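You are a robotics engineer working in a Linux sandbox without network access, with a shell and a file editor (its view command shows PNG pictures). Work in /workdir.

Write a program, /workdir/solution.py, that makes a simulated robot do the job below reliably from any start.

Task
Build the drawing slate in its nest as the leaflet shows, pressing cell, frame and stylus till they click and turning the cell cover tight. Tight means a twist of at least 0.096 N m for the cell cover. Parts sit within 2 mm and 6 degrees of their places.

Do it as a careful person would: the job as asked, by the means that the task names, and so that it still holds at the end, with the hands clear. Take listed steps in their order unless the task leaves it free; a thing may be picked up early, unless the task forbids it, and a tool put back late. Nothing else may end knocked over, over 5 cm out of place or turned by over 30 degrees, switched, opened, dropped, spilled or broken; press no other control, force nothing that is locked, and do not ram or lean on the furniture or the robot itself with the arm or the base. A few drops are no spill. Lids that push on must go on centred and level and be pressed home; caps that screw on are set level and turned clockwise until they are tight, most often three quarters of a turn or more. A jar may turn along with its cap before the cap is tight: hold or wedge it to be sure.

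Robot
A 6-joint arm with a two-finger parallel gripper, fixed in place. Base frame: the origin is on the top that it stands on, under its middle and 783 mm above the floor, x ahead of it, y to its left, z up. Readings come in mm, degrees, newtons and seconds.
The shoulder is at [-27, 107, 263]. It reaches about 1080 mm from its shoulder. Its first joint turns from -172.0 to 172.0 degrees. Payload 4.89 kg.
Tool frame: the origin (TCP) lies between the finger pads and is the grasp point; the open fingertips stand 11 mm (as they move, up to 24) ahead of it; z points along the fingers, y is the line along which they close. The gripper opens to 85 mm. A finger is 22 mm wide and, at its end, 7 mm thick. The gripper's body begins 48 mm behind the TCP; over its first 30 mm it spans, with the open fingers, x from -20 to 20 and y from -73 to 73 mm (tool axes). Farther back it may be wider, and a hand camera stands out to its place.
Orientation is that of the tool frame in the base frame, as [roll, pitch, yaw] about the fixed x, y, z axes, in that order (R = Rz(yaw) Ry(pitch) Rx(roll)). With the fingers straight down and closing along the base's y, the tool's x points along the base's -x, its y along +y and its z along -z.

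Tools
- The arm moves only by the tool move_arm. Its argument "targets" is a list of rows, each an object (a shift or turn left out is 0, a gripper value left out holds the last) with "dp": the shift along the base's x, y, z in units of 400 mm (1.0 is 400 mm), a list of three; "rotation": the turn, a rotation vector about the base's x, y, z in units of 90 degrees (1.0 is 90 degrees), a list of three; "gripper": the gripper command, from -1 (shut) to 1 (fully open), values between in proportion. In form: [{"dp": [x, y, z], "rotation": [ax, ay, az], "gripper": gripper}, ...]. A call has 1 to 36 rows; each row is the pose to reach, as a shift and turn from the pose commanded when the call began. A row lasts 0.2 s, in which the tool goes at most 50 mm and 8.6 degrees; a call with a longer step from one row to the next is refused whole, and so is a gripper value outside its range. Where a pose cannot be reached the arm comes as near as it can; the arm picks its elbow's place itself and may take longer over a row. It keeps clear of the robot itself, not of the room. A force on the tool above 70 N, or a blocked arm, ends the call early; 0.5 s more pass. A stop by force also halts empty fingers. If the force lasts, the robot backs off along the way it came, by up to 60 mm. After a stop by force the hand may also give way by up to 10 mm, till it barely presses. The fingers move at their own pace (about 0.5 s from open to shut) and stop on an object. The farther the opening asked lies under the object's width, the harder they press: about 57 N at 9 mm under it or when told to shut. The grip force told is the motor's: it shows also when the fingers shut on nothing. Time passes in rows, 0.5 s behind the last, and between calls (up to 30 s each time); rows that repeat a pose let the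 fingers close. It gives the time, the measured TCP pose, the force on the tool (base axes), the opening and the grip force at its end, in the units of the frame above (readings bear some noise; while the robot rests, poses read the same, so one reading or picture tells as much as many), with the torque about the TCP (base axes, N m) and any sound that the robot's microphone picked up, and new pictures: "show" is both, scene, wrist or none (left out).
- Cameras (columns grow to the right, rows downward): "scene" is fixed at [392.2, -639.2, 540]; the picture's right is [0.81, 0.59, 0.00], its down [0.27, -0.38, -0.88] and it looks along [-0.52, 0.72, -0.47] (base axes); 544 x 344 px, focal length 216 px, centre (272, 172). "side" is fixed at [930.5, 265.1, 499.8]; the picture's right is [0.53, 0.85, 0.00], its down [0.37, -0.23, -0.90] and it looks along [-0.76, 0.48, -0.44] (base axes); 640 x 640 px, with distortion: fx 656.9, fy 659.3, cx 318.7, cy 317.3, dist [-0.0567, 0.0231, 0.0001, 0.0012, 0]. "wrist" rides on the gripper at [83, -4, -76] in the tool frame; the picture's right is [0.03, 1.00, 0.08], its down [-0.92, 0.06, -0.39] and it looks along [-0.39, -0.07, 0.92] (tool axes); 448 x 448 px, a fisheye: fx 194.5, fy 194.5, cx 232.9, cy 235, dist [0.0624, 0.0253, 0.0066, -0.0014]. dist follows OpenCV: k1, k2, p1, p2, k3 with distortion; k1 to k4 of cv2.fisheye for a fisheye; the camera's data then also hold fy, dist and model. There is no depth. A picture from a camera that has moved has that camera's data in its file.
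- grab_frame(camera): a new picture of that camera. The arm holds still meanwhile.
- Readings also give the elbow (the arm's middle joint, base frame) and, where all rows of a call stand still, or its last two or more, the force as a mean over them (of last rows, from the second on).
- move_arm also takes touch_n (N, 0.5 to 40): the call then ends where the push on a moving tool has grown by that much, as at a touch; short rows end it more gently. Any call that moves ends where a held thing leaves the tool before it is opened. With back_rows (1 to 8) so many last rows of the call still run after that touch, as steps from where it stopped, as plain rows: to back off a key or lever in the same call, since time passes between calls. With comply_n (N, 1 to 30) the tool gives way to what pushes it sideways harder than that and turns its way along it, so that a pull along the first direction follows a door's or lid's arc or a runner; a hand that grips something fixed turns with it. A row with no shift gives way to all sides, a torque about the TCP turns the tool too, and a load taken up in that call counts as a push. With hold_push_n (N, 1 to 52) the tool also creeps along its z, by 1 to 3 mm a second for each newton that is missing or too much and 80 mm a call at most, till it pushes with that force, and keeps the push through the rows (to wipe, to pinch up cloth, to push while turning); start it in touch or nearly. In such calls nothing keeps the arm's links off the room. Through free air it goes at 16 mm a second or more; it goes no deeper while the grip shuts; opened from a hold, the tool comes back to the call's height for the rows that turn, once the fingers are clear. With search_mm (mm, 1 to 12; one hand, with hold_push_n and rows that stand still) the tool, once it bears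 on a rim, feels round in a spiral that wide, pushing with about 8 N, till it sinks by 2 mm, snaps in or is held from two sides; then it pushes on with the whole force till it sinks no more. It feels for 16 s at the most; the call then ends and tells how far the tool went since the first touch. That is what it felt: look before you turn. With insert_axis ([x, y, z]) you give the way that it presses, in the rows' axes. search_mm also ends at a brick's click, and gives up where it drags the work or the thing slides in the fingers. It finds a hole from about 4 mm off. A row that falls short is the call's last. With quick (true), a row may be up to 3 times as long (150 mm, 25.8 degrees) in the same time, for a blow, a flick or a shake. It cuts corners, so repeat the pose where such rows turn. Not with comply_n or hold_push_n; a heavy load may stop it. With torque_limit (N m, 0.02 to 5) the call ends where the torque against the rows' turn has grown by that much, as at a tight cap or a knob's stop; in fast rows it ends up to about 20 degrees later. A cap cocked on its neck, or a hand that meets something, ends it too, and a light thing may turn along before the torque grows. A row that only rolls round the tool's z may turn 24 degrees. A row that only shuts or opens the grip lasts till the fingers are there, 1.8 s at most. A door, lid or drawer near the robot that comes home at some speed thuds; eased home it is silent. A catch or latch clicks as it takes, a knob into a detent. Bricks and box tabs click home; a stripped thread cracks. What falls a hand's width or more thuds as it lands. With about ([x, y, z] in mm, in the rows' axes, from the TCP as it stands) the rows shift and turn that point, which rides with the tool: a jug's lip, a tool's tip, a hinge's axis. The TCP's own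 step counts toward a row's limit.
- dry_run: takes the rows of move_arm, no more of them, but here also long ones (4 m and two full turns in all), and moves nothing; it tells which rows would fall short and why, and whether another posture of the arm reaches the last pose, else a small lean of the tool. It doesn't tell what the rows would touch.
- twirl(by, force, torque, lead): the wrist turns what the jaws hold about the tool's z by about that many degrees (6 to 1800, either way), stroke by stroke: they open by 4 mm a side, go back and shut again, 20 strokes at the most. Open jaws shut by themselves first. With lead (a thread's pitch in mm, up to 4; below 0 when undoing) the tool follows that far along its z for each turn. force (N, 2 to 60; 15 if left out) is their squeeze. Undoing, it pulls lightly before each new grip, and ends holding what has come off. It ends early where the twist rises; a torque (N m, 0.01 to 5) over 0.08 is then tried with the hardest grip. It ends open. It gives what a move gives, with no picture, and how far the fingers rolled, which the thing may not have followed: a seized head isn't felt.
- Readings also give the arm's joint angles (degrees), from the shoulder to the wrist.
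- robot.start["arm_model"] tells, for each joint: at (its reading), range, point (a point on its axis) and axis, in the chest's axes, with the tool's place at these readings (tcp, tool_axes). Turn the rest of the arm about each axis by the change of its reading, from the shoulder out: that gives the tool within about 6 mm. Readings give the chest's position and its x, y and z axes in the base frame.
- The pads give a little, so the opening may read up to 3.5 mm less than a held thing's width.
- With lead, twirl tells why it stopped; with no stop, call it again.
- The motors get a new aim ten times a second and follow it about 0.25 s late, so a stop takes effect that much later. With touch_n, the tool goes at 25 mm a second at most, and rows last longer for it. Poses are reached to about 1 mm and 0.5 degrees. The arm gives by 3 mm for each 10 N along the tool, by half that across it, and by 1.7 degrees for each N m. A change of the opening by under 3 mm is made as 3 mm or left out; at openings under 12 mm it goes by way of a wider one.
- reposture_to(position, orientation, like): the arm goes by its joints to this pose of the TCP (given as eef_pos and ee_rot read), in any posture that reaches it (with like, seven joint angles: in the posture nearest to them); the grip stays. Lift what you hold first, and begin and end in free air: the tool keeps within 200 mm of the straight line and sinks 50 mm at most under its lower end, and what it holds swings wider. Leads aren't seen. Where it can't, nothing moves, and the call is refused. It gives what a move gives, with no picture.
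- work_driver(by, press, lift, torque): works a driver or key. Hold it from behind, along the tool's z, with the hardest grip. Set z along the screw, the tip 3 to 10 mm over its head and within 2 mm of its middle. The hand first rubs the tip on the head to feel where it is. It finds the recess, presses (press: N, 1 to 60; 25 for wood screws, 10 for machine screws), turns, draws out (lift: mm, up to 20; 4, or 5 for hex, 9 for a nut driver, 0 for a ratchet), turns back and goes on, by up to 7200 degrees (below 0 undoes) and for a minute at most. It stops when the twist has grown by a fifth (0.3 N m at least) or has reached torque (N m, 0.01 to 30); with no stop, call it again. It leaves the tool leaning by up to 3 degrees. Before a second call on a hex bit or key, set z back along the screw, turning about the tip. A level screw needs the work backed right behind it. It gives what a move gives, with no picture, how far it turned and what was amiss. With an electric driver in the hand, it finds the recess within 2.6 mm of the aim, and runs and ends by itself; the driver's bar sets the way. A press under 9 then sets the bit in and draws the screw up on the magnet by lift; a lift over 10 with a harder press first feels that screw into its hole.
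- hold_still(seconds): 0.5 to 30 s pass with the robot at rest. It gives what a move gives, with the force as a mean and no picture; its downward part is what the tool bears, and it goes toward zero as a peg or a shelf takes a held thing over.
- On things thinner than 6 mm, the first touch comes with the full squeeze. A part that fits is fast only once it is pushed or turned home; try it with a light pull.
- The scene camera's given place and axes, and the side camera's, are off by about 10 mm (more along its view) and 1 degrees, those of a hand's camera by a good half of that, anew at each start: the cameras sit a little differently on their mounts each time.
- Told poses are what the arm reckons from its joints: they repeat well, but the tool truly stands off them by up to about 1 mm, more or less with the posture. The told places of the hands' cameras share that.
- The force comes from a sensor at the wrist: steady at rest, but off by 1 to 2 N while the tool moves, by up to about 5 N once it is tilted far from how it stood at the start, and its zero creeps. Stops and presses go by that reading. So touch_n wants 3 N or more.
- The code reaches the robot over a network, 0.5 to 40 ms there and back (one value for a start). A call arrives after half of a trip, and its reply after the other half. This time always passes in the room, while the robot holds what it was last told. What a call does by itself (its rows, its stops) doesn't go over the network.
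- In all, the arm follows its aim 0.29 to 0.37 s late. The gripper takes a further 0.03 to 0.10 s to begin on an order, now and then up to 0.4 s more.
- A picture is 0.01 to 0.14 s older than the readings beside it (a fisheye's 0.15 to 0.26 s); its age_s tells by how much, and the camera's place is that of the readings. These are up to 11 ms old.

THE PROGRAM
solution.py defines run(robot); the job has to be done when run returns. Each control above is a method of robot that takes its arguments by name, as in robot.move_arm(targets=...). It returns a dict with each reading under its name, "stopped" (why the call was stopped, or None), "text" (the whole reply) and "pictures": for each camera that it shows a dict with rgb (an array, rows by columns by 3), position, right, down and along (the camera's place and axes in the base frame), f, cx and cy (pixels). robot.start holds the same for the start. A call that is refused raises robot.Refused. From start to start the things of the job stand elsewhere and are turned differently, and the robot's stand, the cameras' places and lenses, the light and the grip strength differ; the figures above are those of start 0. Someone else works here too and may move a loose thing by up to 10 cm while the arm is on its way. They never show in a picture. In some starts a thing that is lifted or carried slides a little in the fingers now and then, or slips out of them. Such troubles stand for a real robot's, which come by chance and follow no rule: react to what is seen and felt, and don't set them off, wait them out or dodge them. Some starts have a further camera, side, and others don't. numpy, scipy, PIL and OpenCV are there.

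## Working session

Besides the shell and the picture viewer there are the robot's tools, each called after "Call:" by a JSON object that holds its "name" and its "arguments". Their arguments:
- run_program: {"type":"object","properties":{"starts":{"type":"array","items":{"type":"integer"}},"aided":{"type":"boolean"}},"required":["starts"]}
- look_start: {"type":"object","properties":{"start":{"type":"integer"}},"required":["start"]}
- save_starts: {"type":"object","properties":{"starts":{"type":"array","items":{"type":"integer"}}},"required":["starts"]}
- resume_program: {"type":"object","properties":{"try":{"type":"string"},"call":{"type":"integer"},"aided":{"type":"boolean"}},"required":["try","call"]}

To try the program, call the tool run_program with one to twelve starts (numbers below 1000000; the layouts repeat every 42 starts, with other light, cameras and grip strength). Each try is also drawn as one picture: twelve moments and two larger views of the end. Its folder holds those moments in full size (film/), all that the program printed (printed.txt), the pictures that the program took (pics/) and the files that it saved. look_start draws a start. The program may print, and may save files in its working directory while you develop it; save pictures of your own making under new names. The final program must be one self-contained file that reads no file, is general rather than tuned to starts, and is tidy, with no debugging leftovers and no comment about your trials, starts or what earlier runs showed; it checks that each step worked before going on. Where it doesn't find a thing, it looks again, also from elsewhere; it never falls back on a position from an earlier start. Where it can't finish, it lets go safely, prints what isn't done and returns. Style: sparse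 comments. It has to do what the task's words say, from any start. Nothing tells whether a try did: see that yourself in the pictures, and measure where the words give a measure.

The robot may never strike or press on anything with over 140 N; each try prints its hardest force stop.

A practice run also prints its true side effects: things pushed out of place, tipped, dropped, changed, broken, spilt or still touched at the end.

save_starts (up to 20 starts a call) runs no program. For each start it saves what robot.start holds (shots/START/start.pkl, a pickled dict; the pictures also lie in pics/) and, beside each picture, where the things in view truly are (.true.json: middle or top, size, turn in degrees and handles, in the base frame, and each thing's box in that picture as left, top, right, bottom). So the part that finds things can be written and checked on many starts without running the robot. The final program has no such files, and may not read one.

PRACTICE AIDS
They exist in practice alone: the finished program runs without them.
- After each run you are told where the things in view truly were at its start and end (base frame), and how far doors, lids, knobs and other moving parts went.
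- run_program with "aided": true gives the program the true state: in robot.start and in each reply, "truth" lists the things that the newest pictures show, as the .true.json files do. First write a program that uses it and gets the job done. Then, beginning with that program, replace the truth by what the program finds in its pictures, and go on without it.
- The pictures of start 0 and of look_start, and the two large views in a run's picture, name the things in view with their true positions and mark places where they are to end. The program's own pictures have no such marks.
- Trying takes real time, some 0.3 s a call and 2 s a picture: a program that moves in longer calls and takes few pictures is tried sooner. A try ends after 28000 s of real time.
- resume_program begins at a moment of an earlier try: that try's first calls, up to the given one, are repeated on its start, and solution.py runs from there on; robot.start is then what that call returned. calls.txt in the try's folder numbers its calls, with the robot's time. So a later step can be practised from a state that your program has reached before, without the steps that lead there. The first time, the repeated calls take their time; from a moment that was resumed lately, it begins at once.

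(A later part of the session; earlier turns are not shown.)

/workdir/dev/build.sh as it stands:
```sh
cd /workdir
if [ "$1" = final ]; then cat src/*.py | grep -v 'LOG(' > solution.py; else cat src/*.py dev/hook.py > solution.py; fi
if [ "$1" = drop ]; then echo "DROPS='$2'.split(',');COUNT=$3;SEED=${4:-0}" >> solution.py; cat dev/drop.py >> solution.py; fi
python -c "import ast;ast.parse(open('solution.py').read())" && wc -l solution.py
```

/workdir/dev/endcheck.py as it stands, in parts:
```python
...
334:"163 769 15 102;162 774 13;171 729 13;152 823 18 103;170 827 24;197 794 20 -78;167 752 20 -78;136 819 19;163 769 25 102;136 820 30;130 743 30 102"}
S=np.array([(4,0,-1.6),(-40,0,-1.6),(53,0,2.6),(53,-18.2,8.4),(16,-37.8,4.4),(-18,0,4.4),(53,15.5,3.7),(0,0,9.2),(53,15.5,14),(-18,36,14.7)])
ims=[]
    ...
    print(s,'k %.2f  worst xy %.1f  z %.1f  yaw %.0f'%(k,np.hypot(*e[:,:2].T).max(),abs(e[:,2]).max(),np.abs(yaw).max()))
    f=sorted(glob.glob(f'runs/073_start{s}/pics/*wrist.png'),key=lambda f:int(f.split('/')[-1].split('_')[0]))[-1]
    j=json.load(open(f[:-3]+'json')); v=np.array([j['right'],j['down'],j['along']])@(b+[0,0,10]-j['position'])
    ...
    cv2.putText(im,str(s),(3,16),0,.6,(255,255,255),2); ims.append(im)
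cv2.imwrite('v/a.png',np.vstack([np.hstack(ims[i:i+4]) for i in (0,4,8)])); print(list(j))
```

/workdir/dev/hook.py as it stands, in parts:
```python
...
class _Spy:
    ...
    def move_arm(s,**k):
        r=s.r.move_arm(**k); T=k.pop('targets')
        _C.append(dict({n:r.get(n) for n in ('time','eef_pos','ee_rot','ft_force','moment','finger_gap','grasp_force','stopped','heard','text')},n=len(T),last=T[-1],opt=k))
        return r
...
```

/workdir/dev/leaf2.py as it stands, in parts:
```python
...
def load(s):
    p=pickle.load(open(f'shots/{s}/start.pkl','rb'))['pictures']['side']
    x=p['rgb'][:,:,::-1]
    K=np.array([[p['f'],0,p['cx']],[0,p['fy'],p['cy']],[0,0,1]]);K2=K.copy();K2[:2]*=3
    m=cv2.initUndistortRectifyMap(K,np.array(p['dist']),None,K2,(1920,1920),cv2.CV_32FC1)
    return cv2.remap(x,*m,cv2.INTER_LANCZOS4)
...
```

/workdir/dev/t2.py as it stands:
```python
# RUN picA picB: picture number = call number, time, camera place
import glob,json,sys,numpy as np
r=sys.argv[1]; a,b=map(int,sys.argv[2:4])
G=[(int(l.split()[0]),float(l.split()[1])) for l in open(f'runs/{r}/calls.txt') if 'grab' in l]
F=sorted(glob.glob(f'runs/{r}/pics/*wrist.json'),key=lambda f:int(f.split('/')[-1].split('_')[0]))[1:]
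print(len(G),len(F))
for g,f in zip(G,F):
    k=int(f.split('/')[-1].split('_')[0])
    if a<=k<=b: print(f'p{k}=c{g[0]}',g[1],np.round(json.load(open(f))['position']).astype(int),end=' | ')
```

```bash
cd /workdir; python - <<'E'
s=open('dev/endcheck.py').read()
a=s.index('D={'); b=s.index('S=np.array')
D='''D={16817:"843 -49 7 -6;847 -49 5;803 -45 5;895 -54 9 -6;893 -71 15;855 -87 11 174;825 -47 11 -6;897 -39 10;843 -49 16 -6;896 -39 21;829 -11 21 -6",
16820:"734 225 9 42;736 227 7;705 199 7;771 258 11 42;783 245 17;770 208 13 42;721 213 13 -138;761 269 12;734 225 18 42;762 270 22;697 239 23 42",
16821:"125 787 6 80;126 791 4;118 748 4;135 838 8 80;153 835 14;165 796 10 -101;122 769 10 -100;120 841 10;125 787 15 80;119 842 20;86 776 20 80",
16822:"103 777 4 81;103 781 3;97 740 3;111 826 7 81;127 823 12;140 786 8 -100;100 760 8 -99;96 829 8;103 777 13 81;96 828 17;66 765 18 81",
16823:"36 781 11 85;37 785 10;33 739 10;41 836 14 86;59 834 20;77 794 16 85;35 762 16 85;25 837 15;36 781 21 85;25 837 26;-3 765 27 85",
16827:"662 188 11 42;666 190 9;631 159 9;704 225 14 42;717 211 20;701 169 16 42;648 175 16 42;693 237 15;662 188 21 42;692 237 26;622 203 27 42",
16829:"817 110 6 2;821 111 4;775 109 4;872 112 9 2;872 92 15;835 71 11 -179;798 110 11 2;872 128 10;817 110 16 2;872 128 21;797 148 22 2",
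16830:"849 72 10 3;853 72 8;811 70 8;899 74 12 2;900 57 18;866 37 14 -177;832 71 14 3;898 89 13;849 72 18 3;898 88 23;830 105 24 3",
16831:"672 132 9 37;675 134 7;642 108 7;713 162 11 38;723 148 17;706 112 13 37;659 121 13 37;704 173 12;672 132 17 37;704 174 22;638 149 23 37",
16832:"24 780 11 86;24 783 9;22 742 9;27 829 13 86;44 828 19;61 792 15 85;23 762 15 -94;12 830 14;24 780 19 86;13 830 24;-11 765 25 86",
16833:"752 -320 5 -31;755 -322 4;719 -300 4;795 -346 8 -31;786 -361 13;746 -359 9 -31;737 -312 9 -31;803 -334 9;752 -320 14 -31;803 -333 19;755 -281 19 -31",
16835:"667 -384 7 -34;670 -386 6;636 -362 6;709 -412 10 -35;700 -426 15;660 -422 12 -35;653 -374 12 146;717 -400 11;667 -384 16 -34;717 -400 21;673 -346 21 -34"}
'''
open('dev/endcheck.py','w').write((s[:a]+D+s[b:]).replace('runs/073_','runs/131_').replace('; print(list(j))',''))
E
python dev/endcheck.py; python dev/t2.py 131_start16821 0 900
```

```text
16817 k 0.99  worst xy 1.3  z 0.6  yaw 0
16820 k 0.95  worst xy 1.3  z 0.5  yaw 0
16821 k 0.99  worst xy 1.3  z 0.6  yaw 1
16822 k 0.94  worst xy 1.1  z 0.6  yaw 1
16823 k 1.04  worst xy 0.8  z 0.7  yaw 1
16827 k 1.06  worst xy 1.2  z 0.5  yaw 0
16829 k 1.05  worst xy 1.4  z 0.6  yaw 1
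16830 k 0.94  worst xy 1.2  z 0.7  yaw 1
16831 k 0.95  worst xy 1.3  z 0.8  yaw 1
16832 k 0.93  worst xy 1.2  z 0.6  yaw 1
16833 k 0.96  worst xy 0.9  z 0.6  yaw 0
16835 k 0.95  worst xy 1.0  z 0.8  yaw 1
85 85
p2=c2 3.5 [ 95 508 387] | p5=c4 6.5 [130 740 202] | p7=c6 10.6 [ 99 797 142] | p10=c8 14.7 [116 733 142] | p12=c10 18.8 [157 785 142] | p22=c17 35.3 [ 44 773 121] | p26=c20 40.7 [116 736 121] | p28=c22 44.2 [197 746 120] | p31=c24 46.8 [ 93 782 194] | p33=c26 49.2 [ 61 605 193] | p35=c28 51.6 [ 42 446 194] | p38=c30 54.0 [203 436 193] | p40=c32 56.6 [248 632 193] | p43=c34 59.0 [285 778 194] | p48=c38 69.8 [333 921 194] | p51=c40 85.8 [283 790 128] | p54=c42 91.0 [251 715 128] | p57=c45 95.7 [206 766 123] | p73=c57 115.9 [126 668 115] | p81=c64 126.5 [118 749 129] | p84=c66 129.3 [101 669 129] | p94=c75 144.5 [261 688 127] | p97=c77 147.1 [226 615 127] | p100=c80 151.8 [183 665 123] | p112=c90 168.8 [134 710 115] | p120=c97 180.1 [125 791 129] | p123=c99 184.0 [107 712 129] | p133=c108 198.7 [152 598 131] | p135=c110 202.5 [128 524 130] | p139=c113 210.1 [139 682 119] | p156=c128 238.0 [121 756 114] | p164=c135 252.8 [134 837 131] | p168=c138 261.9 [ 80 779 132] | p179=c148 280.7 [134 838 130] | p182=c151 287.9 [ 80 780 131] | p186=c154 295.7 [309 893 128] | p188=c156 301.4 [273 804 113] | p191=c159 305.4 [289 810 114] | p202=c169 322.5 [ 37 811 111] | p211=c177 336.0 [120 842 128] | p214=c180 341.5 [ 43 816 128] | p228=c193 363.3 [ 21 726 127] | p231=c195 365.6 [-30 657 127] | p234=c198 371.9 [ 77 669 122] | p243=c206 385.4 [152 716 128] | p249=c212 397.9 [165 796 127] | p251=c214 400.1 [ 94 756 127] | p261=c223 416.9 [192 382 127] | p263=c225 419.0 [162 304 126] | p266=c228 423.4 [138 320 118] | p275=c236 437.6 [101 774 124] | p282=c243 450.6 [152 837 128] | p286=c246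 456.2 [114 766 128] | p296=c256 474.2 [150 812 134] | p298=c258 477.2 [126 490 147] | p301=c260 480.7 [ 81 425 147] | p303=c262 483.6 [120 410 118] | p320=c278 508.9 [111 690 117] | p326=c284 519.5 [122 769 148] | p328=c286 522.6 [103 690 147] | p337=c294 537.0 [150 812 133] | p339=c296 540.0 [ 25 567 161] | p341=c298 542.7 [-24 505 160] | p343=c300 545.2 [ 13 479 129] | p358=c314 566.9 [146 695 130] | p365=c321 580.3 [125 787 161] | p367=c323 582.4 [ 48 762 161] | p369=c325 586.3 [128 707 161] | p385=c340 613.1 [125 788 162] | p387=c342 615.2 [ 48 763 162] | p389=c344 619.1 [128 707 162] | p391=c346 621.5 [212 781 131] | p393=c348 625.1 [182 706 131] | p397=c351 630.4 [128 783 119] | p421=c374 675.4 [149 812 135] | p437=c389 704.5 [119 840 131] | p440=c392 710.3 [ 43 815 130] | p502=c451 825.2 [228 592 146] | p504=c453 827.4 [192 520 147] | p506=c455 831.2 [240 511 118] | p524=c473 860.5 [ 75 696 134] | p531=c479 871.4 [ 85 775 147] | p533=c481 873.5 [ 93 697 147] | p542=c490 891.4 [150 812 133] | p558=c505 917.6 [132 724 218] | 
```

View /workdir/v/a.png

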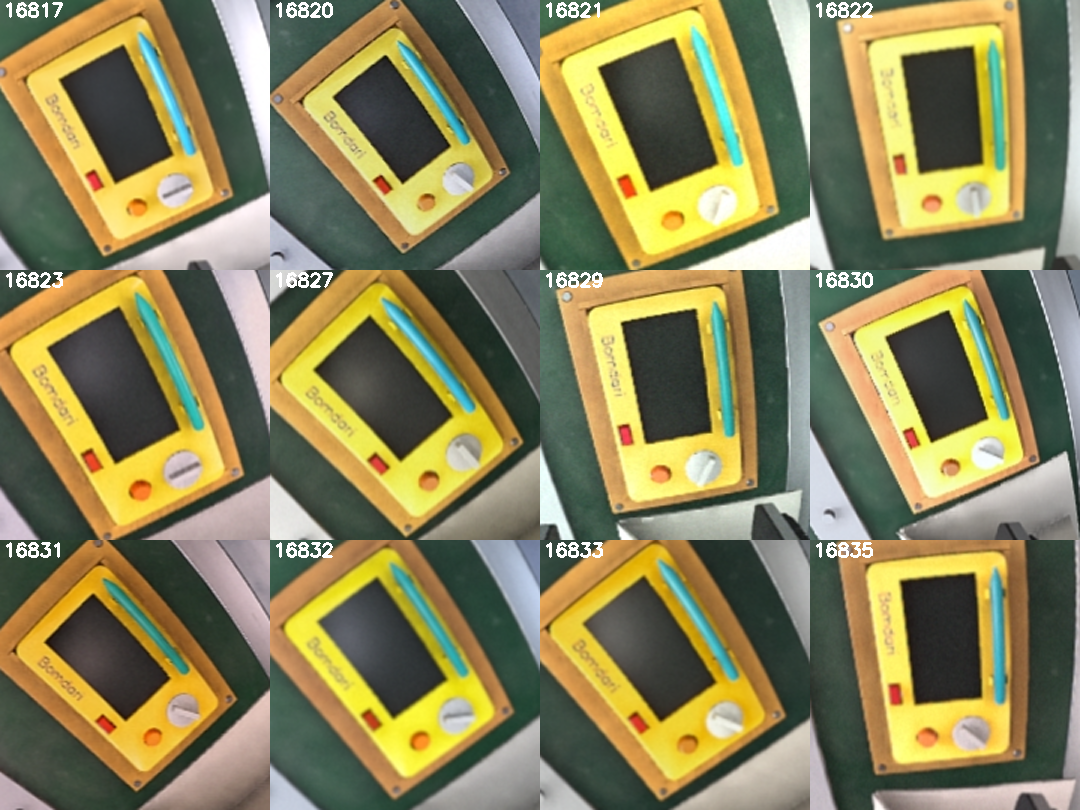

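```bash
cd /workdir; cmp solution.py bak/solution_final_131.py && sh dev/build.sh
```

```text
1890 solution.py
```

Call:
{"name": "run_program", "arguments": {"starts": [16821,16809], "aided": true}}

```text
start 16821: the program ran to its end; ended at 961 s after 551 calls; force stops 1, the hardest at 70 N; side effects: none; picture: runs/132_start16821/film.png
truly, at the start (base frame, mm): round magnet middle [261.0, 688.0, 6.0], turned 56.0 degrees; round magnet middle [283.0, 789.0, 6.0], turned -67.0 degrees; slate circuit board middle [155.0, 600.0, 8.0], turned -81.0 degrees; erase key middle [193.0, 379.0, -2.0], turned -58.0 degrees; lock slider middle [17.0, 722.0, 0.0], turned -43.0 degrees; screen panel middle [129.0, 488.0, 7.0], turned -98.0 degrees; coin cell middle [310.0, 895.0, 5.0], turned -91.0 degrees; slate frame middle [26.0, 569.0, 10.0], turned 61.0 degrees; cell cover middle [208.0, 782.0, -2.0], turned 133.0 degrees; stylus middle [228.0, 590.0, 1.0], turned 97.0 degrees; slate parts board middle [109.0, 538.0, 0.0], turned 78.0 degrees; front shell middle [-190.0, 617.0, 2.0], turned 82.0 degrees; slate back middle [125.0, 787.0, 6.0], turned 80.0 degrees; battery middle [-176.0, 660.0, 1.0], turned -96.0 degrees; toy handle number two middle [-188.0, 661.0, -2.0], turned -96.0 degrees; battery lead middle [-214.0, 644.0, 8.0]
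truly, at the end (base frame, mm): round magnet middle [125.0, 790.0, 4.0], turned 138.0 degrees; round magnet middle [117.0, 748.0, 4.0], turned -72.0 degrees; slate circuit board middle [134.0, 839.0, 8.0], turned 79.0 degrees; erase key middle [152.0, 835.0, 14.0], turned -22.0 degrees; lock slider middle [164.0, 796.0, 10.0], turned -100.0 degrees; screen panel middle [121.0, 769.0, 10.0], turned -101.0 degrees; coin cell middle [119.0, 842.0, 10.0], turned -158.0 degrees; slate frame middle [125.0, 787.0, 15.0], turned 79.0 degrees; cell cover middle [119.0, 841.0, 20.0], turned -135.0 degrees; stylus middle [86.0, 776.0, 20.0], turned 80.0 degrees; slate back middle [125.0, 787.0, 6.0], turned 79.0 degrees; small parts board middle [291.0, 816.0, -2.0], turned 78.0 degrees; slate parts board middle [109.0, 538.0, 0.0], turned 78.0 degrees; slate leaflet middle [162.0, 1109.0, 122.0], turned 79.0 degrees; battery middle [-147.0, 988.0, 1.0], turned -105.0 degrees; battery middle [-176.0, 660.0, 1.0], turned -96.0 degrees
troubles 0

start 16809: the program ran to its end; ended at 1149 s after 620 calls; force stops 0; side effects: none; picture: runs/132_start16809/film.png
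truly, at the start (base frame, mm): round magnet middle [195.0, 637.0, 7.0], turned 94.0 degrees; round magnet middle [196.0, 746.0, 7.0], turned 115.0 degrees; slate circuit board middle [104.0, 557.0, 8.0], turned 54.0 degrees; erase key middle [255.0, 890.0, -2.0], turned 28.0 degrees; lock slider middle [192.0, 622.0, 6.0], turned -10.0 degrees; screen panel middle [93.0, 436.0, 8.0], turned -97.0 degrees; coin cell middle [195.0, 855.0, 6.0], turned -107.0 degrees; slate frame middle [-44.0, 481.0, 13.0], turned 63.0 degrees; cell cover middle [208.0, 781.0, 4.0], turned -105.0 degrees; stylus middle [156.0, 536.0, 2.0], turned -85.0 degrees; slate parts board middle [56.0, 486.0, 1.0], turned 84.0 degrees; slate back middle [42.0, 732.0, 7.0], turned 86.0 degrees; small parts board middle [193.0, 772.0, -2.0], turned 89.0 degrees
truly, at the end (base frame, mm): round magnet middle [43.0, 737.0, 5.0], turned 107.0 degrees; round magnet middle [39.0, 691.0, 5.0], turned 139.0 degrees; slate circuit board middle [47.0, 789.0, 10.0], turned 86.0 degrees; erase key middle [66.0, 787.0, 16.0], turned 83.0 degrees; lock slider middle [84.0, 747.0, 11.0], turned 86.0 degrees; screen panel middle [42.0, 713.0, 11.0], turned -94.0 degrees; coin cell middle [31.0, 790.0, 11.0], turned 42.0 degrees; slate frame middle [43.0, 733.0, 16.0], turned 86.0 degrees; cell cover middle [30.0, 790.0, 21.0], turned -174.0 degrees; stylus middle [3.0, 717.0, 22.0], turned 86.0 degrees; slate back middle [43.0, 733.0, 7.0], turned 86.0 degrees; small parts board middle [193.0, 772.0, -2.0], turned 89.0 degrees; slate parts board middle [56.0, 486.0, 1.0], turned 84.0 degrees; slate leaflet middle [58.0, 1060.0, 122.0], turned 86.0 degrees; battery middle [-250.0, 902.0, 1.0], turned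 -99.0 degrees; front shell middle [-266.0, 860.0, 1.0], turned 79.0 degrees
Trying the cell again: it slipped out of the fingers.
troubles 1
```

```bash
cd /workdir && cp bak/solution_final_131.py solution.py; python - <<'E'
import pickle,glob,numpy as np
for f in sorted(glob.glob('runs/132_*/log.pkl')):
    C=pickle.load(open(f,'rb'))['C']; print(f,len(C))
    for i,c in enumerate(C):
        if c['stopped'] and 'touch' not in c['stopped'] and 'torque' not in c['stopped']:
            print(i,c['time'],c['eef_pos'],c['ee_rot'],c['ft_force'],c['opt'],c['n'],c['stopped'][:200],c['heard'])
E
grep -h -E "push (34|42|50)|TROUBLE" runs/132_*/log.txt | cut -c1-140
```

```text
runs/132_start16809/log.pkl 491
7 29.4 [14.8, 716.2, 26.5] [179.9, 0.2, -93.7] [0.6, -0.1, 0.6] {'touch_n': 3.5} 28 stopped in row 14: the force on the tool changed by as much as was asked; the commanded pose now lies on the row's line, as far along as the tool got None
8 30.6 [14.7, 716.2, 26.5] [179.9, 0.2, -93.7] [0.4, -0.2, 1.3] {'touch_n': 3.5} 17 stopped in row 3: the force on the tool changed by as much as was asked; the commanded pose now lies on the row's line, as far along as the tool got None
34 108.1 [39.9, 690.8, 29.9] [179.9, -0.1, -108.9] [0.3, 0.0, 0.8] {'touch_n': 3.5} 12 stopped in row 8: the force on the tool changed by as much as was asked; the commanded pose now lies on the row's line, as far along as the tool got None
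35 109.4 [39.9, 690.8, 29.8] [179.9, -0.1, -108.9] [-0.3, -0.1, 1.1] {'touch_n': 3.5} 7 stopped in row 4: the force on the tool changed by as much as was asked; the commanded pose now lies on the row's line, as far along as the tool got None
43 125.5 [40.3, 690.6, 31.3] [-180.0, -0.2, -99.3] [0.2, -0.2, 0.8] {'touch_n': 3.5} 10 stopped in row 10: the force on the tool changed by as much as was asked; the commanded pose now lies on the row's line, as far along as the tool got None
69 174.9 [42.8, 736.8, 29.8] [-180.0, 0.2, -109.1] [0.7, 0.0, 0.7] {'touch_n': 3.5} 12 stopped in row 9: the force on the tool changed by as much as was asked; the commanded pose now lies on the row's line, as far along as the tool got None
70 176.1 [42.8, 736.8, 29.8] [-180.0, 0.1, -109.1] [0.5, 0.1, 0.7] {'touch_n': 3.5} 7 stopped in row 4: the force on the tool changed by as much as was asked; the commanded pose now lies on the row's line, as far along as the tool got None
78 194.9 [44.0, 737.2, 31.6] [179.9, 0.1, -99.0] [0.4, 0.1, 0.9] {'touch_n': 3.5} 10 stopped in row 10: the force on the tool changed by as much as was asked; the commanded pose now lies on the row's line, as far along as the tool got None
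95 230.9 [46.3, 785.4, 21.0] [179.7, 0.2, -94.3] [0.4, -0.3, 0.7] {'touch_n': 3.5} 15 stopped in row 14: the force on the tool changed by as much as was asked; the commanded pose now lies on the row's line, as far along as the tool got None
108 272.1 [65.8, 786.9, 35.8] [-179.7, 0.0, -128.8] [0.8, 0.0, 0.9] {'touch_n': 3.5} 10 stopped in row 10: the force on the tool changed by as much as was asked; the commanded pose now lies on the row's line, as far along as the tool got None
127 317.4 [154.4, 815.2, 60.0] [179.8, 0.2, -103.4] [1.0, -0.3, -0.1] {} 14 stopped in row 4: the held thing left the tool; the commanded pose is now the measured one None
144 369.8 [185.7, 887.4, 20.8] [-180.0, 0.0, -30.1] [0.0, -0.7, 1.0] {'touch_n': 3.5} 9 stopped in row 9: the force on the tool changed by as much as was asked; the commanded pose now lies on the row's line, as far along as the tool got None
150 386.4 [31.2, 739.5, 31.4] [179.8, 0.0, 179.7] [1.0, -0.1, 1.6] {'touch_n': 3.5} 22 stopped in row 12: the force on the tool changed by as much as was asked; the commanded pose now lies on the row's line, as far along as the tool got None
151 387.5 [31.2, 739.5, 31.4] [179.8, 0.0, 179.7] [1.1, 0.3, 1.2] {'touch_n': 3.5} 14 stopped in row 3: the force on the tool changed by as much as was asked; the commanded pose now lies on the row's line, as far along as the tool got None
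167 425.5 [43.6, 736.9, 25.4] [179.9, -55.0, 176.1] [0.3, -1.2, 1.7] {'touch_n': 3.5} 8 stopped in row 8: the force on the tool changed by as much as was asked; the commanded pose now lies on the row's line, as far along as the tool got None
172 440.3 [30.1, 716.4, 26.5] [179.9, 46.8, -4.5] [1.0, -0.3, 1.3] {'touch_n': 3.5} 22 stopped in row 10: the force on the tool changed by as much as was asked; the commanded pose now lies on the row's line, as far along as the tool got None
173 441.4 [30.3, 716.5, 26.5] [179.9, 46.8, -4.5] [1.5, 0.0, 1.0] {'touch_n': 3.5} 15 stopped in row 3: the force on the tool changed by as much as was asked; the commanded pose now lies on the row's line, as far along as the tool got None
186 478.1 [15.3, 717.2, 26.0] [-179.8, 0.3, 174.0] [0.6, 0.2, 1.0] {'touch_n': 3.5} 9 stopped in row 9: the force on the tool changed by as much as was asked; the commanded pose now lies on the row's line, as far along as the tool got None
197 500.1 [30.9, 790.0, 35.8] [179.8, 0.1, -139.6] [0.8, 0.0, 1.3] {'touch_n': 3.5} 12 stopped in row 11: the force on the tool changed by as much as was asked; the commanded pose now lies on the row's line, as far along as the tool got None
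198 501.4 [30.8, 789.9, 35.8] [179.9, 0.1, -139.6] [0.4, 0.2, 1.5] {'touch_n': 3.5} 6 stopped in row 4: the force on the tool changed by as much as was asked; the commanded pose now lies on the row's line, as far along as the tool got None
209 529.6 [31.0, 790.1, 37.4] [-179.8, -0.2, -59.4] [1.0, -0.3, 1.2] {'touch_n': 3.5} 10 stopped in row 10: the force on the tool changed by as much as was asked; the commanded pose now lies on the row's line, as far along as the tool got None
231 577.7 [83.6, 747.0, 37.4] [179.8, 0.1, -94.1] [0.6, 0.0, 1.4] {'touch_n': 3.5} 17 stopped in row 16: the force on the tool changed by as much as was asked; the commanded pose now lies on the row's line, as far along as the tool got None
239 596.7 [83.3, 747.3, 44.0] [-179.9, -0.2, -104.0] [0.8, -0.3, 1.2] {'touch_n': 3.5} 10 stopped in row 10: the force on the tool changed by as much as was asked; the commanded pose now lies on the row's line, as far along as the tool got None
261 647.7 [66.4, 787.9, 36.3] [179.8, 0.2, -124.4] [0.8, -0.1, 1.0] {'touch_n': 3.5} 13 stopped in row 13: the force on the tool changed by as much as was asked; the commanded pose now lies on the row's line, as far along as the tool got None
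271 670.4 [66.9, 787.3, 46.1] [-179.9, -0.2, -124.5] [0.9, -0.3, 1.5] {'touch_n': 3.5} 10 stopped in row 10: the force on the tool changed by as much as was asked; the commanded pose now lies on the row's line, as far along as the tool got None
296 723.1 [41.1, 713.6, 25.6] [-180.0, 0.2, -94.1] [0.8, 0.2, 1.3] {'touch_n': 3.5} 14 stopped in row 13: the force on the tool changed by as much as was asked; the commanded pose now lies on the row's line, as far along as the tool got None
303 739.0 [42.2, 714.0, 37.5] [-180.0, 0.3, -99.2] [0.7, -0.4, 2.2] {'touch_n': 3.5} 10 stopped in row 10: the force on the tool changed by as much as was asked; the commanded pose now lies on the row's line, as far along as the tool got None
322 782.1 [79.3, 724.4, 37.6] [179.7, -0.2, -93.9] [0.6, -0.1, 1.0] {'touch_n': 3.5} 20 stopped in row 18: the force on the tool changed by as much as was asked; the commanded pose now lies on the row's line, as far along as the tool got None
329 798.6 [41.7, 724.0, 35.0] [180.0, 0.0, -94.4] [0.8, -0.3, 1.3] {'touch_n': 3.5} 10 stopped in row 9: the force on the tool changed by as much as was asked; the commanded pose now lies on the row's line, as far along as the tool got None
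335 810.0 [42.1, 724.9, 33.8] [180.0, 0.2, -94.3] [0.9, -0.7, 3.0] {'hold_push_n': 34} 6 stopped in row 6: the held thing left the tool; the commanded pose is now the measured one snap
354 852.2 [30.7, 796.3, 41.7] [-179.9, 0.2, -153.8] [0.2, -0.2, 1.4] {'touch_n': 3.5} 13 stopped in row 10: the force on the tool changed by as much as was asked; the commanded pose now lies on the row's line, as far along as the tool got None
355 853.4 [30.7, 796.3, 41.7] [-179.9, 0.2, -153.8] [0.2, -0.3, 1.5] {'touch_n': 3.5} 6 stopped in row 4: the force on the tool changed by as much as was asked; the commanded pose now lies on the row's line, as far along as the tool got None
366 880.6 [83.4, 747.6, 44.0] [179.9, 0.0, -104.6] [-0.1, -0.5, 1.1] {'touch_n': 3.5} 10 stopped in row 10: the force on the tool changed by as much as was asked; the commanded pose now lies on the row's line, as far along as the tool got None
371 890.2 [66.9, 787.5, 46.0] [180.0, 0.0, -125.0] [0.5, -0.2, 1.5] {'touch_n': 3.5} 10 stopped in row 10: the force on the tool changed by as much as was asked; the commanded pose now lies on the row's line, as far along as the tool got None
447 1051.2 [30.6, 790.3, 52.6] [179.7, -0.1, -143.7] [0.8, 0.3, 1.5] {'touch_n': 3.5} 10 stopped in row 10: the force on the tool changed by as much as was asked; the commanded pose now lies on the row's line, as far along as the tool got None
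462 1091.2 [3.9, 717.8, 41.9] [-179.6, 0.1, -94.1] [0.5, -0.5, 1.3] {'touch_n': 3.5} 16 stopped in row 16: the force on the tool changed by as much as was asked; the commanded pose now lies on the row's line, as far along as the tool got None
469 1106.3 [4.1, 719.2, 49.9] [179.9, 0.0, -94.1] [0.6, -0.5, 1.6] {'touch_n': 3.5} 10 stopped in row 10: the force on the tool changed by as much as was asked; the commanded pose now lies on the row's line, as far along as the tool got None
479 1129.1 [83.5, 747.4, 44.3] [179.8, 0.1, -104.4] [0.4, 0.0, 1.4] {'touch_n': 3.5} 10 stopped in row 10: the force on the tool changed by as much as was asked; the commanded pose now lies on the row's line, as far along as the tool got None
484 1138.9 [66.3, 787.6, 46.0] [-179.8, -0.2, -125.1] [0.5, 0.1, 1.4] {'touch_n': 3.5} 10 stopped in row 10: the force on the tool changed by as much as was asked; the commanded pose now lies on the row's line, as far along as the tool got None
runs/132_start16821/log.pkl 444
7 28.5 [96.6, 773.5, 25.6] [179.8, 0.1, -99.9] [-0.1, 0.8, 0.5] {'touch_n': 3.5} 28 stopped in row 16: the force on the tool changed by as much as was asked; the commanded pose now lies on the row's line, as far along as the tool got None
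8 29.6 [96.6, 773.5, 25.6] [179.8, 0.1, -99.9] [-0.5, 0.6, 0.4] {'touch_n': 3.5} 15 stopped in row 3: the force on the tool changed by as much as was asked; the commanded pose now lies on the row's line, as far along as the tool got None
39 118.6 [117.5, 748.5, 28.9] [179.8, 0.0, -115.3] [-0.4, 0.5, 0.1] {'touch_n': 3.5} 12 stopped in row 10: the force on the tool changed by as much as was asked; the commanded pose now lies on the row's line, as far along as the tool got None
40 119.8 [117.5, 748.5, 28.9] [179.8, 0.0, -115.3] [-0.3, 0.4, 0.2] {'touch_n': 3.5} 6 stopped in row 3: the force on the tool changed by as much as was asked; the commanded pose now lies on the row's line, as far along as the tool got None
48 136.1 [117.7, 747.4, 30.3] [-179.8, -0.2, -105.4] [0.0, 0.2, 0.5] {'touch_n': 3.5} 10 stopped in row 10: the force on the tool changed by as much as was asked; the commanded pose now lies on the row's line, as far along as the tool got None
66 171.5 [125.5, 791.7, 28.8] [179.7, 0.1, -85.8] [0.0, 0.4, 0.7] {'touch_n': 3.5} 12 stopped in row 10: the force on the tool changed by as much as was asked; the commanded pose now lies on the row's line, as far along as the tool got None
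67 172.7 [125.5, 791.7, 28.8] [179.7, 0.1, -85.8] [-0.1, -0.2, 0.9] {'touch_n': 3.5} 6 stopped in row 3: the force on the tool changed by as much as was asked; the commanded pose now lies on the row's line, as far along as the tool got None
75 191.0 [125.6, 790.2, 30.3] [-179.8, 0.0, -105.2] [-0.3, 0.4, 0.4] {'touch_n': 3.5} 10 stopped in row 10: the force on the tool changed by as much as was asked; the commanded pose now lies on the row's line, as far along as the tool got None
91 231.5 [133.6, 835.2, 20.6] [179.6, 0.1, -100.6] [-0.4, 0.3, 0.6] {'touch_n': 3.5} 15 stopped in row 15: the force on the tool changed by as much as was asked; the commanded pose now lies on the row's line, as far along as the tool got None
101 259.0 [152.0, 835.4, 34.5] [-179.8, 0.1, -130.5] [0.2, 0.3, 0.8] {'touch_n': 3.5} 10 stopped in row 10: the force on the tool changed by as much as was asked; the commanded pose now lies on the row's line, as far along as the tool got None
129 324.6 [121.1, 843.0, 35.2] [-179.9, 5.8, -160.3] [-0.9, 0.2, 0.1] {'touch_n': 3.5} 12 stopped in row 8: the force on the tool changed by as much as was asked; the commanded pose now lies on the row's line, as far along as the tool got None
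130 325.9 [121.0, 843.0, 35.2] [-179.9, 5.8, -160.3] [-0.7, 0.3, 0.3] {'touch_n': 3.5} 8 stopped in row 4: the force on the tool changed by as much as was asked; the commanded pose now lies on the row's line, as far along as the tool got None
140 347.4 [119.9, 843.0, 36.0] [179.9, 0.1, -150.8] [0.0, 0.1, 1.0] {'touch_n': 3.5} 10 stopped in row 10: the force on the tool changed by as much as was asked; the commanded pose now lies on the row's line, as far along as the tool got None
170 404.6 [164.1, 796.3, 35.8] [-179.9, 0.1, -100.5] [-0.2, 0.2, 1.0] {'touch_n': 3.5} 17 stopped in row 17: the force on the tool changed by as much as was asked; the commanded pose now lies on the row's line, as far along as the tool got None
178 422.9 [165.2, 796.5, 42.2] [179.7, 0.0, -105.5] [-0.5, 0.7, 0.8] {'touch_n': 3.5} 10 stopped in row 10: the force on the tool changed by as much as was asked; the commanded pose now lies on the row's line, as far along as the tool got None
208 480.5 [153.3, 837.7, 36.7] [-180.0, 0.1, -130.7] [-0.6, 0.7, 0.6] {'touch_n': 3.5} 13 stopped in row 11: the force on the tool changed by as much as was asked; the commanded pose now lies on the row's line, as far along as the tool got None
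209 481.8 [153.4, 837.8, 36.7] [-180.0, 0.1, -130.7] [-0.5, 0.6, 0.9] {'touch_n': 3.5} 7 stopped in row 4: the force on the tool changed by as much as was asked; the commanded pose now lies on the row's line, as far along as the tool got None
218 497.9 [151.5, 835.1, 34.8] [-180.0, 0.1, -130.7] [-0.3, 0.4, 0.7] {'touch_n': 3.5} 13 stopped in row 12: the force on the tool changed by as much as was asked; the commanded pose now lies on the row's line, as far along as the tool got None
228 519.7 [151.8, 835.7, 43.9] [179.9, -0.3, -120.8] [-0.2, 0.2, 1.2] {'touch_n': 3.5} 10 stopped in row 10: the force on the tool changed by as much as was asked; the commanded pose now lies on the row's line, as far along as the tool got None
250 565.3 [121.4, 769.3, 24.2] [179.7, 0.0, -100.2] [-0.6, 0.3, 0.9] {'touch_n': 3.5} 14 stopped in row 14: the force on the tool changed by as much as was asked; the commanded pose now lies on the row's line, as far along as the tool got None
257 580.5 [121.6, 769.4, 35.9] [-180.0, -0.2, -105.6] [-0.5, 0.3, 0.7] {'touch_n': 3.5} 10 stopped in row 10: the force on the tool changed by as much as was asked; the commanded pose now lies on the row's line, as far along as the tool got None
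272 614.3 [158.4, 773.9, 36.1] [-179.8, 0.2, -100.5] [-0.8, 0.6, 1.3] {'touch_n': 3.5} 20 stopped in row 19: the force on the tool changed by as much as was asked; the commanded pose now lies on the row's line, as far along as the tool got None
273 615.6 [158.4, 774.0, 36.1] [-179.8, 0.2, -100.5] [-0.6, 0.6, 1.4] {'touch_n': 3.5} 6 stopped in row 4: the force on the tool changed by as much as was asked; the commanded pose now lies on the row's line, as far along as the tool got None
280 631.4 [122.8, 778.3, 34.4] [-180.0, -0.1, -100.4] [-0.6, 0.2, 0.9] {'touch_n': 3.5} 10 stopped in row 8: the force on the tool changed by as much as was asked; the commanded pose now lies on the row's line, as far along as the tool got None
290 649.3 [122.8, 778.0, 43.6] [180.0, -0.2, -100.3] [-0.2, 0.8, -0.4] {} 1 stopped in row 1: the held thing left the tool; the commanded pose is now the measured one None
299 673.0 [208.8, 782.2, 14.3] [180.0, 0.0, 178.3] [-1.0, -0.2, 1.1] {'touch_n': 3.5} 14 stopped in row 14: the force on the tool changed by as much as was asked; the commanded pose now lies on the row's line, as far along as the tool got None
307 689.2 [119.6, 845.9, 39.0] [179.8, 0.1, -145.8] [-0.9, 0.3, 0.5] {'touch_n': 3.5} 13 stopped in row 13: the force on the tool changed by as much as was asked; the commanded pose now lies on the row's line, as far along as the tool got None
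309 695.7 [118.9, 842.4, 39.0] [179.9, 0.6, -145.7] [-1.6, -1.8, 2.4] {'hold_push_n': 12} 20 stopped in row 20: the force on the tool passed its limit at 70 N (the readings are from after the stop); the commanded pose is now the measured one None
318 715.4 [164.5, 796.3, 42.2] [180.0, 0.4, -105.8] [-1.1, -0.1, 0.5] {'touch_n': 3.5} 10 stopped in row 10: the force on the tool changed by as much as was asked; the commanded pose now lies on the row's line, as far along as the tool got None
323 724.5 [151.6, 834.7, 44.0] [179.9, -0.1, -124.9] [-0.4, 0.7, 1.2] {'touch_n': 3.5} 10 stopped in row 10: the force on the tool changed by as much as was asked; the commanded pose now lies on the row's line, as far along as the tool got None
391 860.4 [119.5, 841.4, 50.0] [-179.8, -0.2, -145.3] [-0.9, -0.5, 0.6] {'touch_n': 3.5} 10 stopped in row 10: the force on the tool changed by as much as was asked; the commanded pose now lies on the row's line, as far along as the tool got None
415 905.9 [86.3, 776.3, 40.8] [179.6, 0.1, -100.3] [-0.1, 0.1, 0.9] {'touch_n': 3.5} 16 stopped in row 16: the force on the tool changed by as much as was asked; the commanded pose now lies on the row's line, as far along as the tool got None
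422 920.5 [85.9, 776.1, 47.6] [-179.6, 0.1, -100.5] [-0.9, -0.1, 1.1] {'touch_n': 3.5} 10 stopped in row 10: the force on the tool changed by as much as was asked; the commanded pose now lies on the row's line, as far along as the tool got None
432 942.5 [165.1, 795.5, 42.2] [179.7, 0.1, -106.0] [-0.7, 0.5, 0.7] {'touch_n': 3.5} 10 stopped in row 10: the force on the tool changed by as much as was asked; the commanded pose now lies on the row's line, as far along as the tool got None
437 951.6 [151.3, 835.2, 43.9] [-179.8, -0.3, -124.5] [0.3, 0.2, 0.6] {'touch_n': 3.5} 10 stopped in row 10: the force on the tool changed by as much as was asked; the commanded pose now lies on the row's line, as far along as the tool got None
  317 #46 TROUBLE cell it slipped out of the fingers
  810 #108 push 34 0.06 snap
  642 #86 push 34 0.36 
  645 #86 push 42 -1.41 snap
```

```bash
cd /workdir; cmp solution.py bak/solution_final_131.py; python - <<'E'
import pickle,glob,numpy as np
for f in sorted(glob.glob('runs/132_*/log.pkl')+glob.glob('runs/118_*/log.pkl')):
    C=pickle.load(open(f,'rb'))['C']
    for i,c in enumerate(C):
        if c['opt'].get('hold_push_n')==12 and c['n']>10:
            d=lambda a,b: np.round([np.hypot(*np.subtract(a['eef_pos'],b['eef_pos'])[:2]),a['eef_pos'][2]-b['eef_pos'][2]],1)
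            print(f[5:19],'before',C[i-1]['ft_force'],'slide',d(c,C[i-2]),c['ft_force'],'back',d(C[i+1],C[i-2]),C[i+1]['ft_force'])
E
grep -n -E " 6(8[6-9]|9[0-6])\." runs/132_start16821/calls.txt | tr '\n' '|'; grep -E "beside|slid in|CHECK cover" runs/132_start16821/log.txt | cut -c1-150; cat dev/mkresume.py | head -8 | cut -c1-200
```

```text
118_start12600 before [-1.5, -2.9, 12.0] slide [ 3.5 -0.2] [-2.6, 7.3, 11.4] back [ 4.  -0.1] [-2.2, 1.8, 3.7]
118_start12602 before [0.3, -0.7, 11.8] slide [ 5.3 -0.3] [2.4, -2.9, 13.0] back [ 5.3 -0.2] [-1.3, -1.9, 2.9]
118_start12613 before [-2.8, 3.0, 11.9] slide [ 5.4 -0.3] [-0.5, -2.0, 13.0] back [ 5.4 -0.2] [-3.2, -1.2, 3.2]
118_start12614 before [0.4, 0.4, 11.0] slide [ 4.8 -0.2] [4.8, -0.4, 12.7] back [ 4.8 -0.1] [1.4, -0.4, 3.1]
118_start12618 before [-2.3, -0.5, 9.9] slide [ 0.1 -0.3] [-1.7, 4.8, 16.5] back [ 2.7 -0.1] [-2.1, 3.0, 8.3]
118_start12618 before [-0.5, -2.0, 11.4] slide [ 4.1 -1.2] [1.4, 8.1, 11.4] back [ 4.1 -1. ] [0.0, 4.8, 3.7]
118_start12620 before [-1.2, 0.3, 12.2] slide [5.2 0.1] [1.9, 2.3, 12.2] back [5.4 0.2] [0.1, 0.7, 3.5]
118_start12621 before [-1.3, -3.3, 11.5] slide [ 5.3 -0.2] [0.0, 3.1, 12.1] back [5.1 0. ] [-0.8, 0.3, 3.4]
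118_start12622 before [-2.1, -1.8, 11.8] slide [ 5.2 -0.2] [0.1, 4.7, 13.3] back [5. 0.] [0.3, 0.8, 2.5]
118_start12623 before [1.8, -2.8, 12.6] slide [ 4.6 -0.6] [2.5, 4.1, 11.8] back [ 4.8 -0.4] [1.8, 0.5, 2.2]
118_start12626 before [-0.2, -2.5, 11.5] slide [ 5.2 -0.6] [3.1, 3.2, 11.1] back [ 5.2 -0.5] [1.6, 2.1, 1.9]
118_start12628 before [-2.7, -1.0, 11.4] slide [ 4.1 -0.3] [5.0, 5.4, 12.6] back [ 5.3 -0.4] [-0.9, -0.5, 3.5]
118_start12631 before [-0.9, -0.2, 12.7] slide [ 5.4 -0.2] [3.8, 2.7, 11.6] back [5.4 0. ] [3.8, 0.8, 1.3]
132_start16809 before [0.1, -4.6, 10.9] slide [ 4.3 -0.4] [0.2, 3.7, 13.4] back [ 5.9 -0.3] [0.2, -2.8, 3.7]
132_start16821 before [-1.7, -2.5, 11.2] slide [3.6 0. ] [-1.6, -1.8, 2.4] back [ 3.2 -0.2] [-2.7, -9.7, 3.3]
400:400 686.0 s move_arm|401:401 686.1 s grab_frame|402:402 689.2 s move_arm|403:403 691.0 s move_arm|404:404 695.7 s move_arm|  686 #93 beside 0.00 3.59 0.23 | hand [ 0.41 0.41 -6.81] -45 tilt 1
  698 #93 slid in [-1.43 1.57 -0.91] [-2.7, -9.7, 3.3] [-0.24, -0.04, 0.03]
  742 #96 CHECK cover [ 1.56 -0.27 1.07] 92.94 0.00
# python dev/mkresume.py RUN T : after build.sh, append the state of RUN at the trouble at time T; prints the call to resume from
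from geo import *
import base64
run,t=sys.argv[1],float(sys.argv[2]); d=pickle.load(open(f'runs/{run}/log.pkl','rb')); B=[b for b in d['B'] if b['t']<=t][-1]
st=pickle.load(open(f"shots/{int(run.split('start')[1])%42}/start.pkl",'rb'))
X=dict(B=B,S=d['L'][0]['S'],mount=d['L'][-1]['mount'],balance=d['L'][-1]['balance'],model=st['arm_model'])
open('solution.py','a').write('''
import base64
```

```bash
cd /workdir; cat > dev/mkslide.py <<'E'
import pickle,sys
C=pickle.load(open('runs/132_start16821/log.pkl','rb'))['C']; c=C[309]
open('solution.py','w').write('''import numpy as np
def run(robot):
    def say(r): print(r["time"],r["eef_pos"],r["ee_rot"],r["ft_force"],(r["stopped"] or "")[:70])
    say(robot.start); dp=np.array(%r)
    say(robot.move_arm(targets=[{"dp":(dp*s).tolist()} for s in np.arange(1,21)/20],%s))
    say(robot.move_arm(targets=[{}]*6,hold_push_n=3))
'''%(c['last']['dp'],sys.argv[1]))
E
python dev/mkslide.py "hold_push_n=12,touch_n=20"
```

```text
(no output)
```

Call:
{"name": "resume_program", "arguments": {"try": "132_start16821", "call": 403, "aided": true}}

```text
start 16821: the program ran to its end; ended at 698 s after 2 calls; force stops 0; side effects: slate frame is still touched; slate lid is still touched; picture: runs/133_start16821/film.png
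truly, at the start (base frame, mm): round magnet middle [261.0, 688.0, 6.0], turned 56.0 degrees; round magnet middle [283.0, 789.0, 6.0], turned -67.0 degrees; slate circuit board middle [155.0, 600.0, 8.0], turned -81.0 degrees; erase key middle [193.0, 379.0, -2.0], turned -58.0 degrees; lock slider middle [17.0, 722.0, 0.0], turned -43.0 degrees; screen panel middle [129.0, 488.0, 7.0], turned -98.0 degrees; coin cell middle [310.0, 895.0, 5.0], turned -91.0 degrees; slate frame middle [26.0, 569.0, 10.0], turned 61.0 degrees; cell cover middle [208.0, 782.0, -2.0], turned 133.0 degrees; stylus middle [228.0, 590.0, 1.0], turned 97.0 degrees; slate parts board middle [109.0, 538.0, 0.0], turned 78.0 degrees; front shell middle [-190.0, 617.0, 2.0], turned 82.0 degrees; slate back middle [125.0, 787.0, 6.0], turned 80.0 degrees; battery middle [-176.0, 660.0, 1.0], turned -96.0 degrees; toy handle number two middle [-188.0, 661.0, -2.0], turned -96.0 degrees; battery lead middle [-214.0, 644.0, 8.0]
truly, at the end (base frame, mm): round magnet middle [126.0, 790.0, 4.0], turned 131.0 degrees; round magnet middle [118.0, 747.0, 4.0], turned -71.0 degrees; slate circuit board middle [134.0, 838.0, 8.0], turned 78.0 degrees; erase key middle [152.0, 834.0, 14.0], turned -73.0 degrees; lock slider middle [165.0, 796.0, 10.0], turned -100.0 degrees; screen panel middle [122.0, 768.0, 10.0], turned -101.0 degrees; coin cell middle [119.0, 841.0, 10.0], turned -159.0 degrees; slate frame middle [125.0, 786.0, 15.0], turned 80.0 degrees; cell cover middle [119.0, 840.0, 23.0], turned 172.0 degrees; stylus middle [228.0, 590.0, 1.0], turned 97.0 degrees; slate back middle [125.0, 786.0, 6.0], turned 80.0 degrees; small parts board middle [291.0, 816.0, -2.0], turned 78.0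 degrees; slate leaflet middle [162.0, 1109.0, 122.0], turned 79.0 degrees; slate parts board middle [109.0, 538.0, 0.0], turned 78.0 degrees; battery middle [-147.0, 988.0, 1.0], turned -105.0 degrees; front shell middle [-167.0, 947.0, 2.0], turned 73.0 degrees
691.0 [119.6, 846.6, 38.8] [179.9, 0.1, -145.9] [-1.7, -2.5, 11.2] 
695.7 [119.4, 840.6, 38.5] [179.9, 0.3, -145.7] [0.5, 1.4, 12.1] 
697.5 [119.4, 840.4, 38.8] [179.8, 0.3, -145.8] [1.7, 6.2, 2.9]
```

```bash
cd /workdir && cp bak/solution_final_131.py solution.py
```

```text
(no output)
```

```bash
cd /workdir; cmp solution.py runs/131_start16817/solution.py && echo "same as the version run in batch 131"; python -m py_compile solution.py && echo compiles; grep -n -E "^(import|from) " solution.py; grep -c -i -E "LOG\(|truth|open\(f|pickle|trial|start [0-9]" solution.py; grep -n -i -E "LOG\(|truth|pickle|trial|start [0-9]" solution.py | cut -c1-140; grep -n "print(" solution.py | cut -c1-140; for r in runs/132_*; do grep twist $r/log.txt | tail -3 | awk '{printf "%.3f ", $4/10}'; grep -c "HEIGHT \(cell\|frame\|stylus\).*snap" $r/log.txt; done
```

```text
same as the version run in batch 131
compiles
2:import itertools
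3:from contextlib import suppress
4:from dataclasses import dataclass, replace
5:from functools import lru_cache, partial
7:import cv2
8:import numpy as np
9:from numpy.linalg import norm
10:from scipy.spatial.transform import Rotation
1
645:            miss = min(abs(np.log(np.sort(p.size[:2]) / (blob.width, blob.length))).sum() for p in part.postures())
1344:        print(f"Trying the {step.name} again: it is no longer in its seat.")
1379:                print(f"Trying the {step.name} again: {error}.")
1808:        print(f"Stopped: {error}. Not done: {', '.join(step.name for step in job.todo) or 'the last check'}.")
0.160 0.160 0.160 3
0.150 0.140 0.170 3
```

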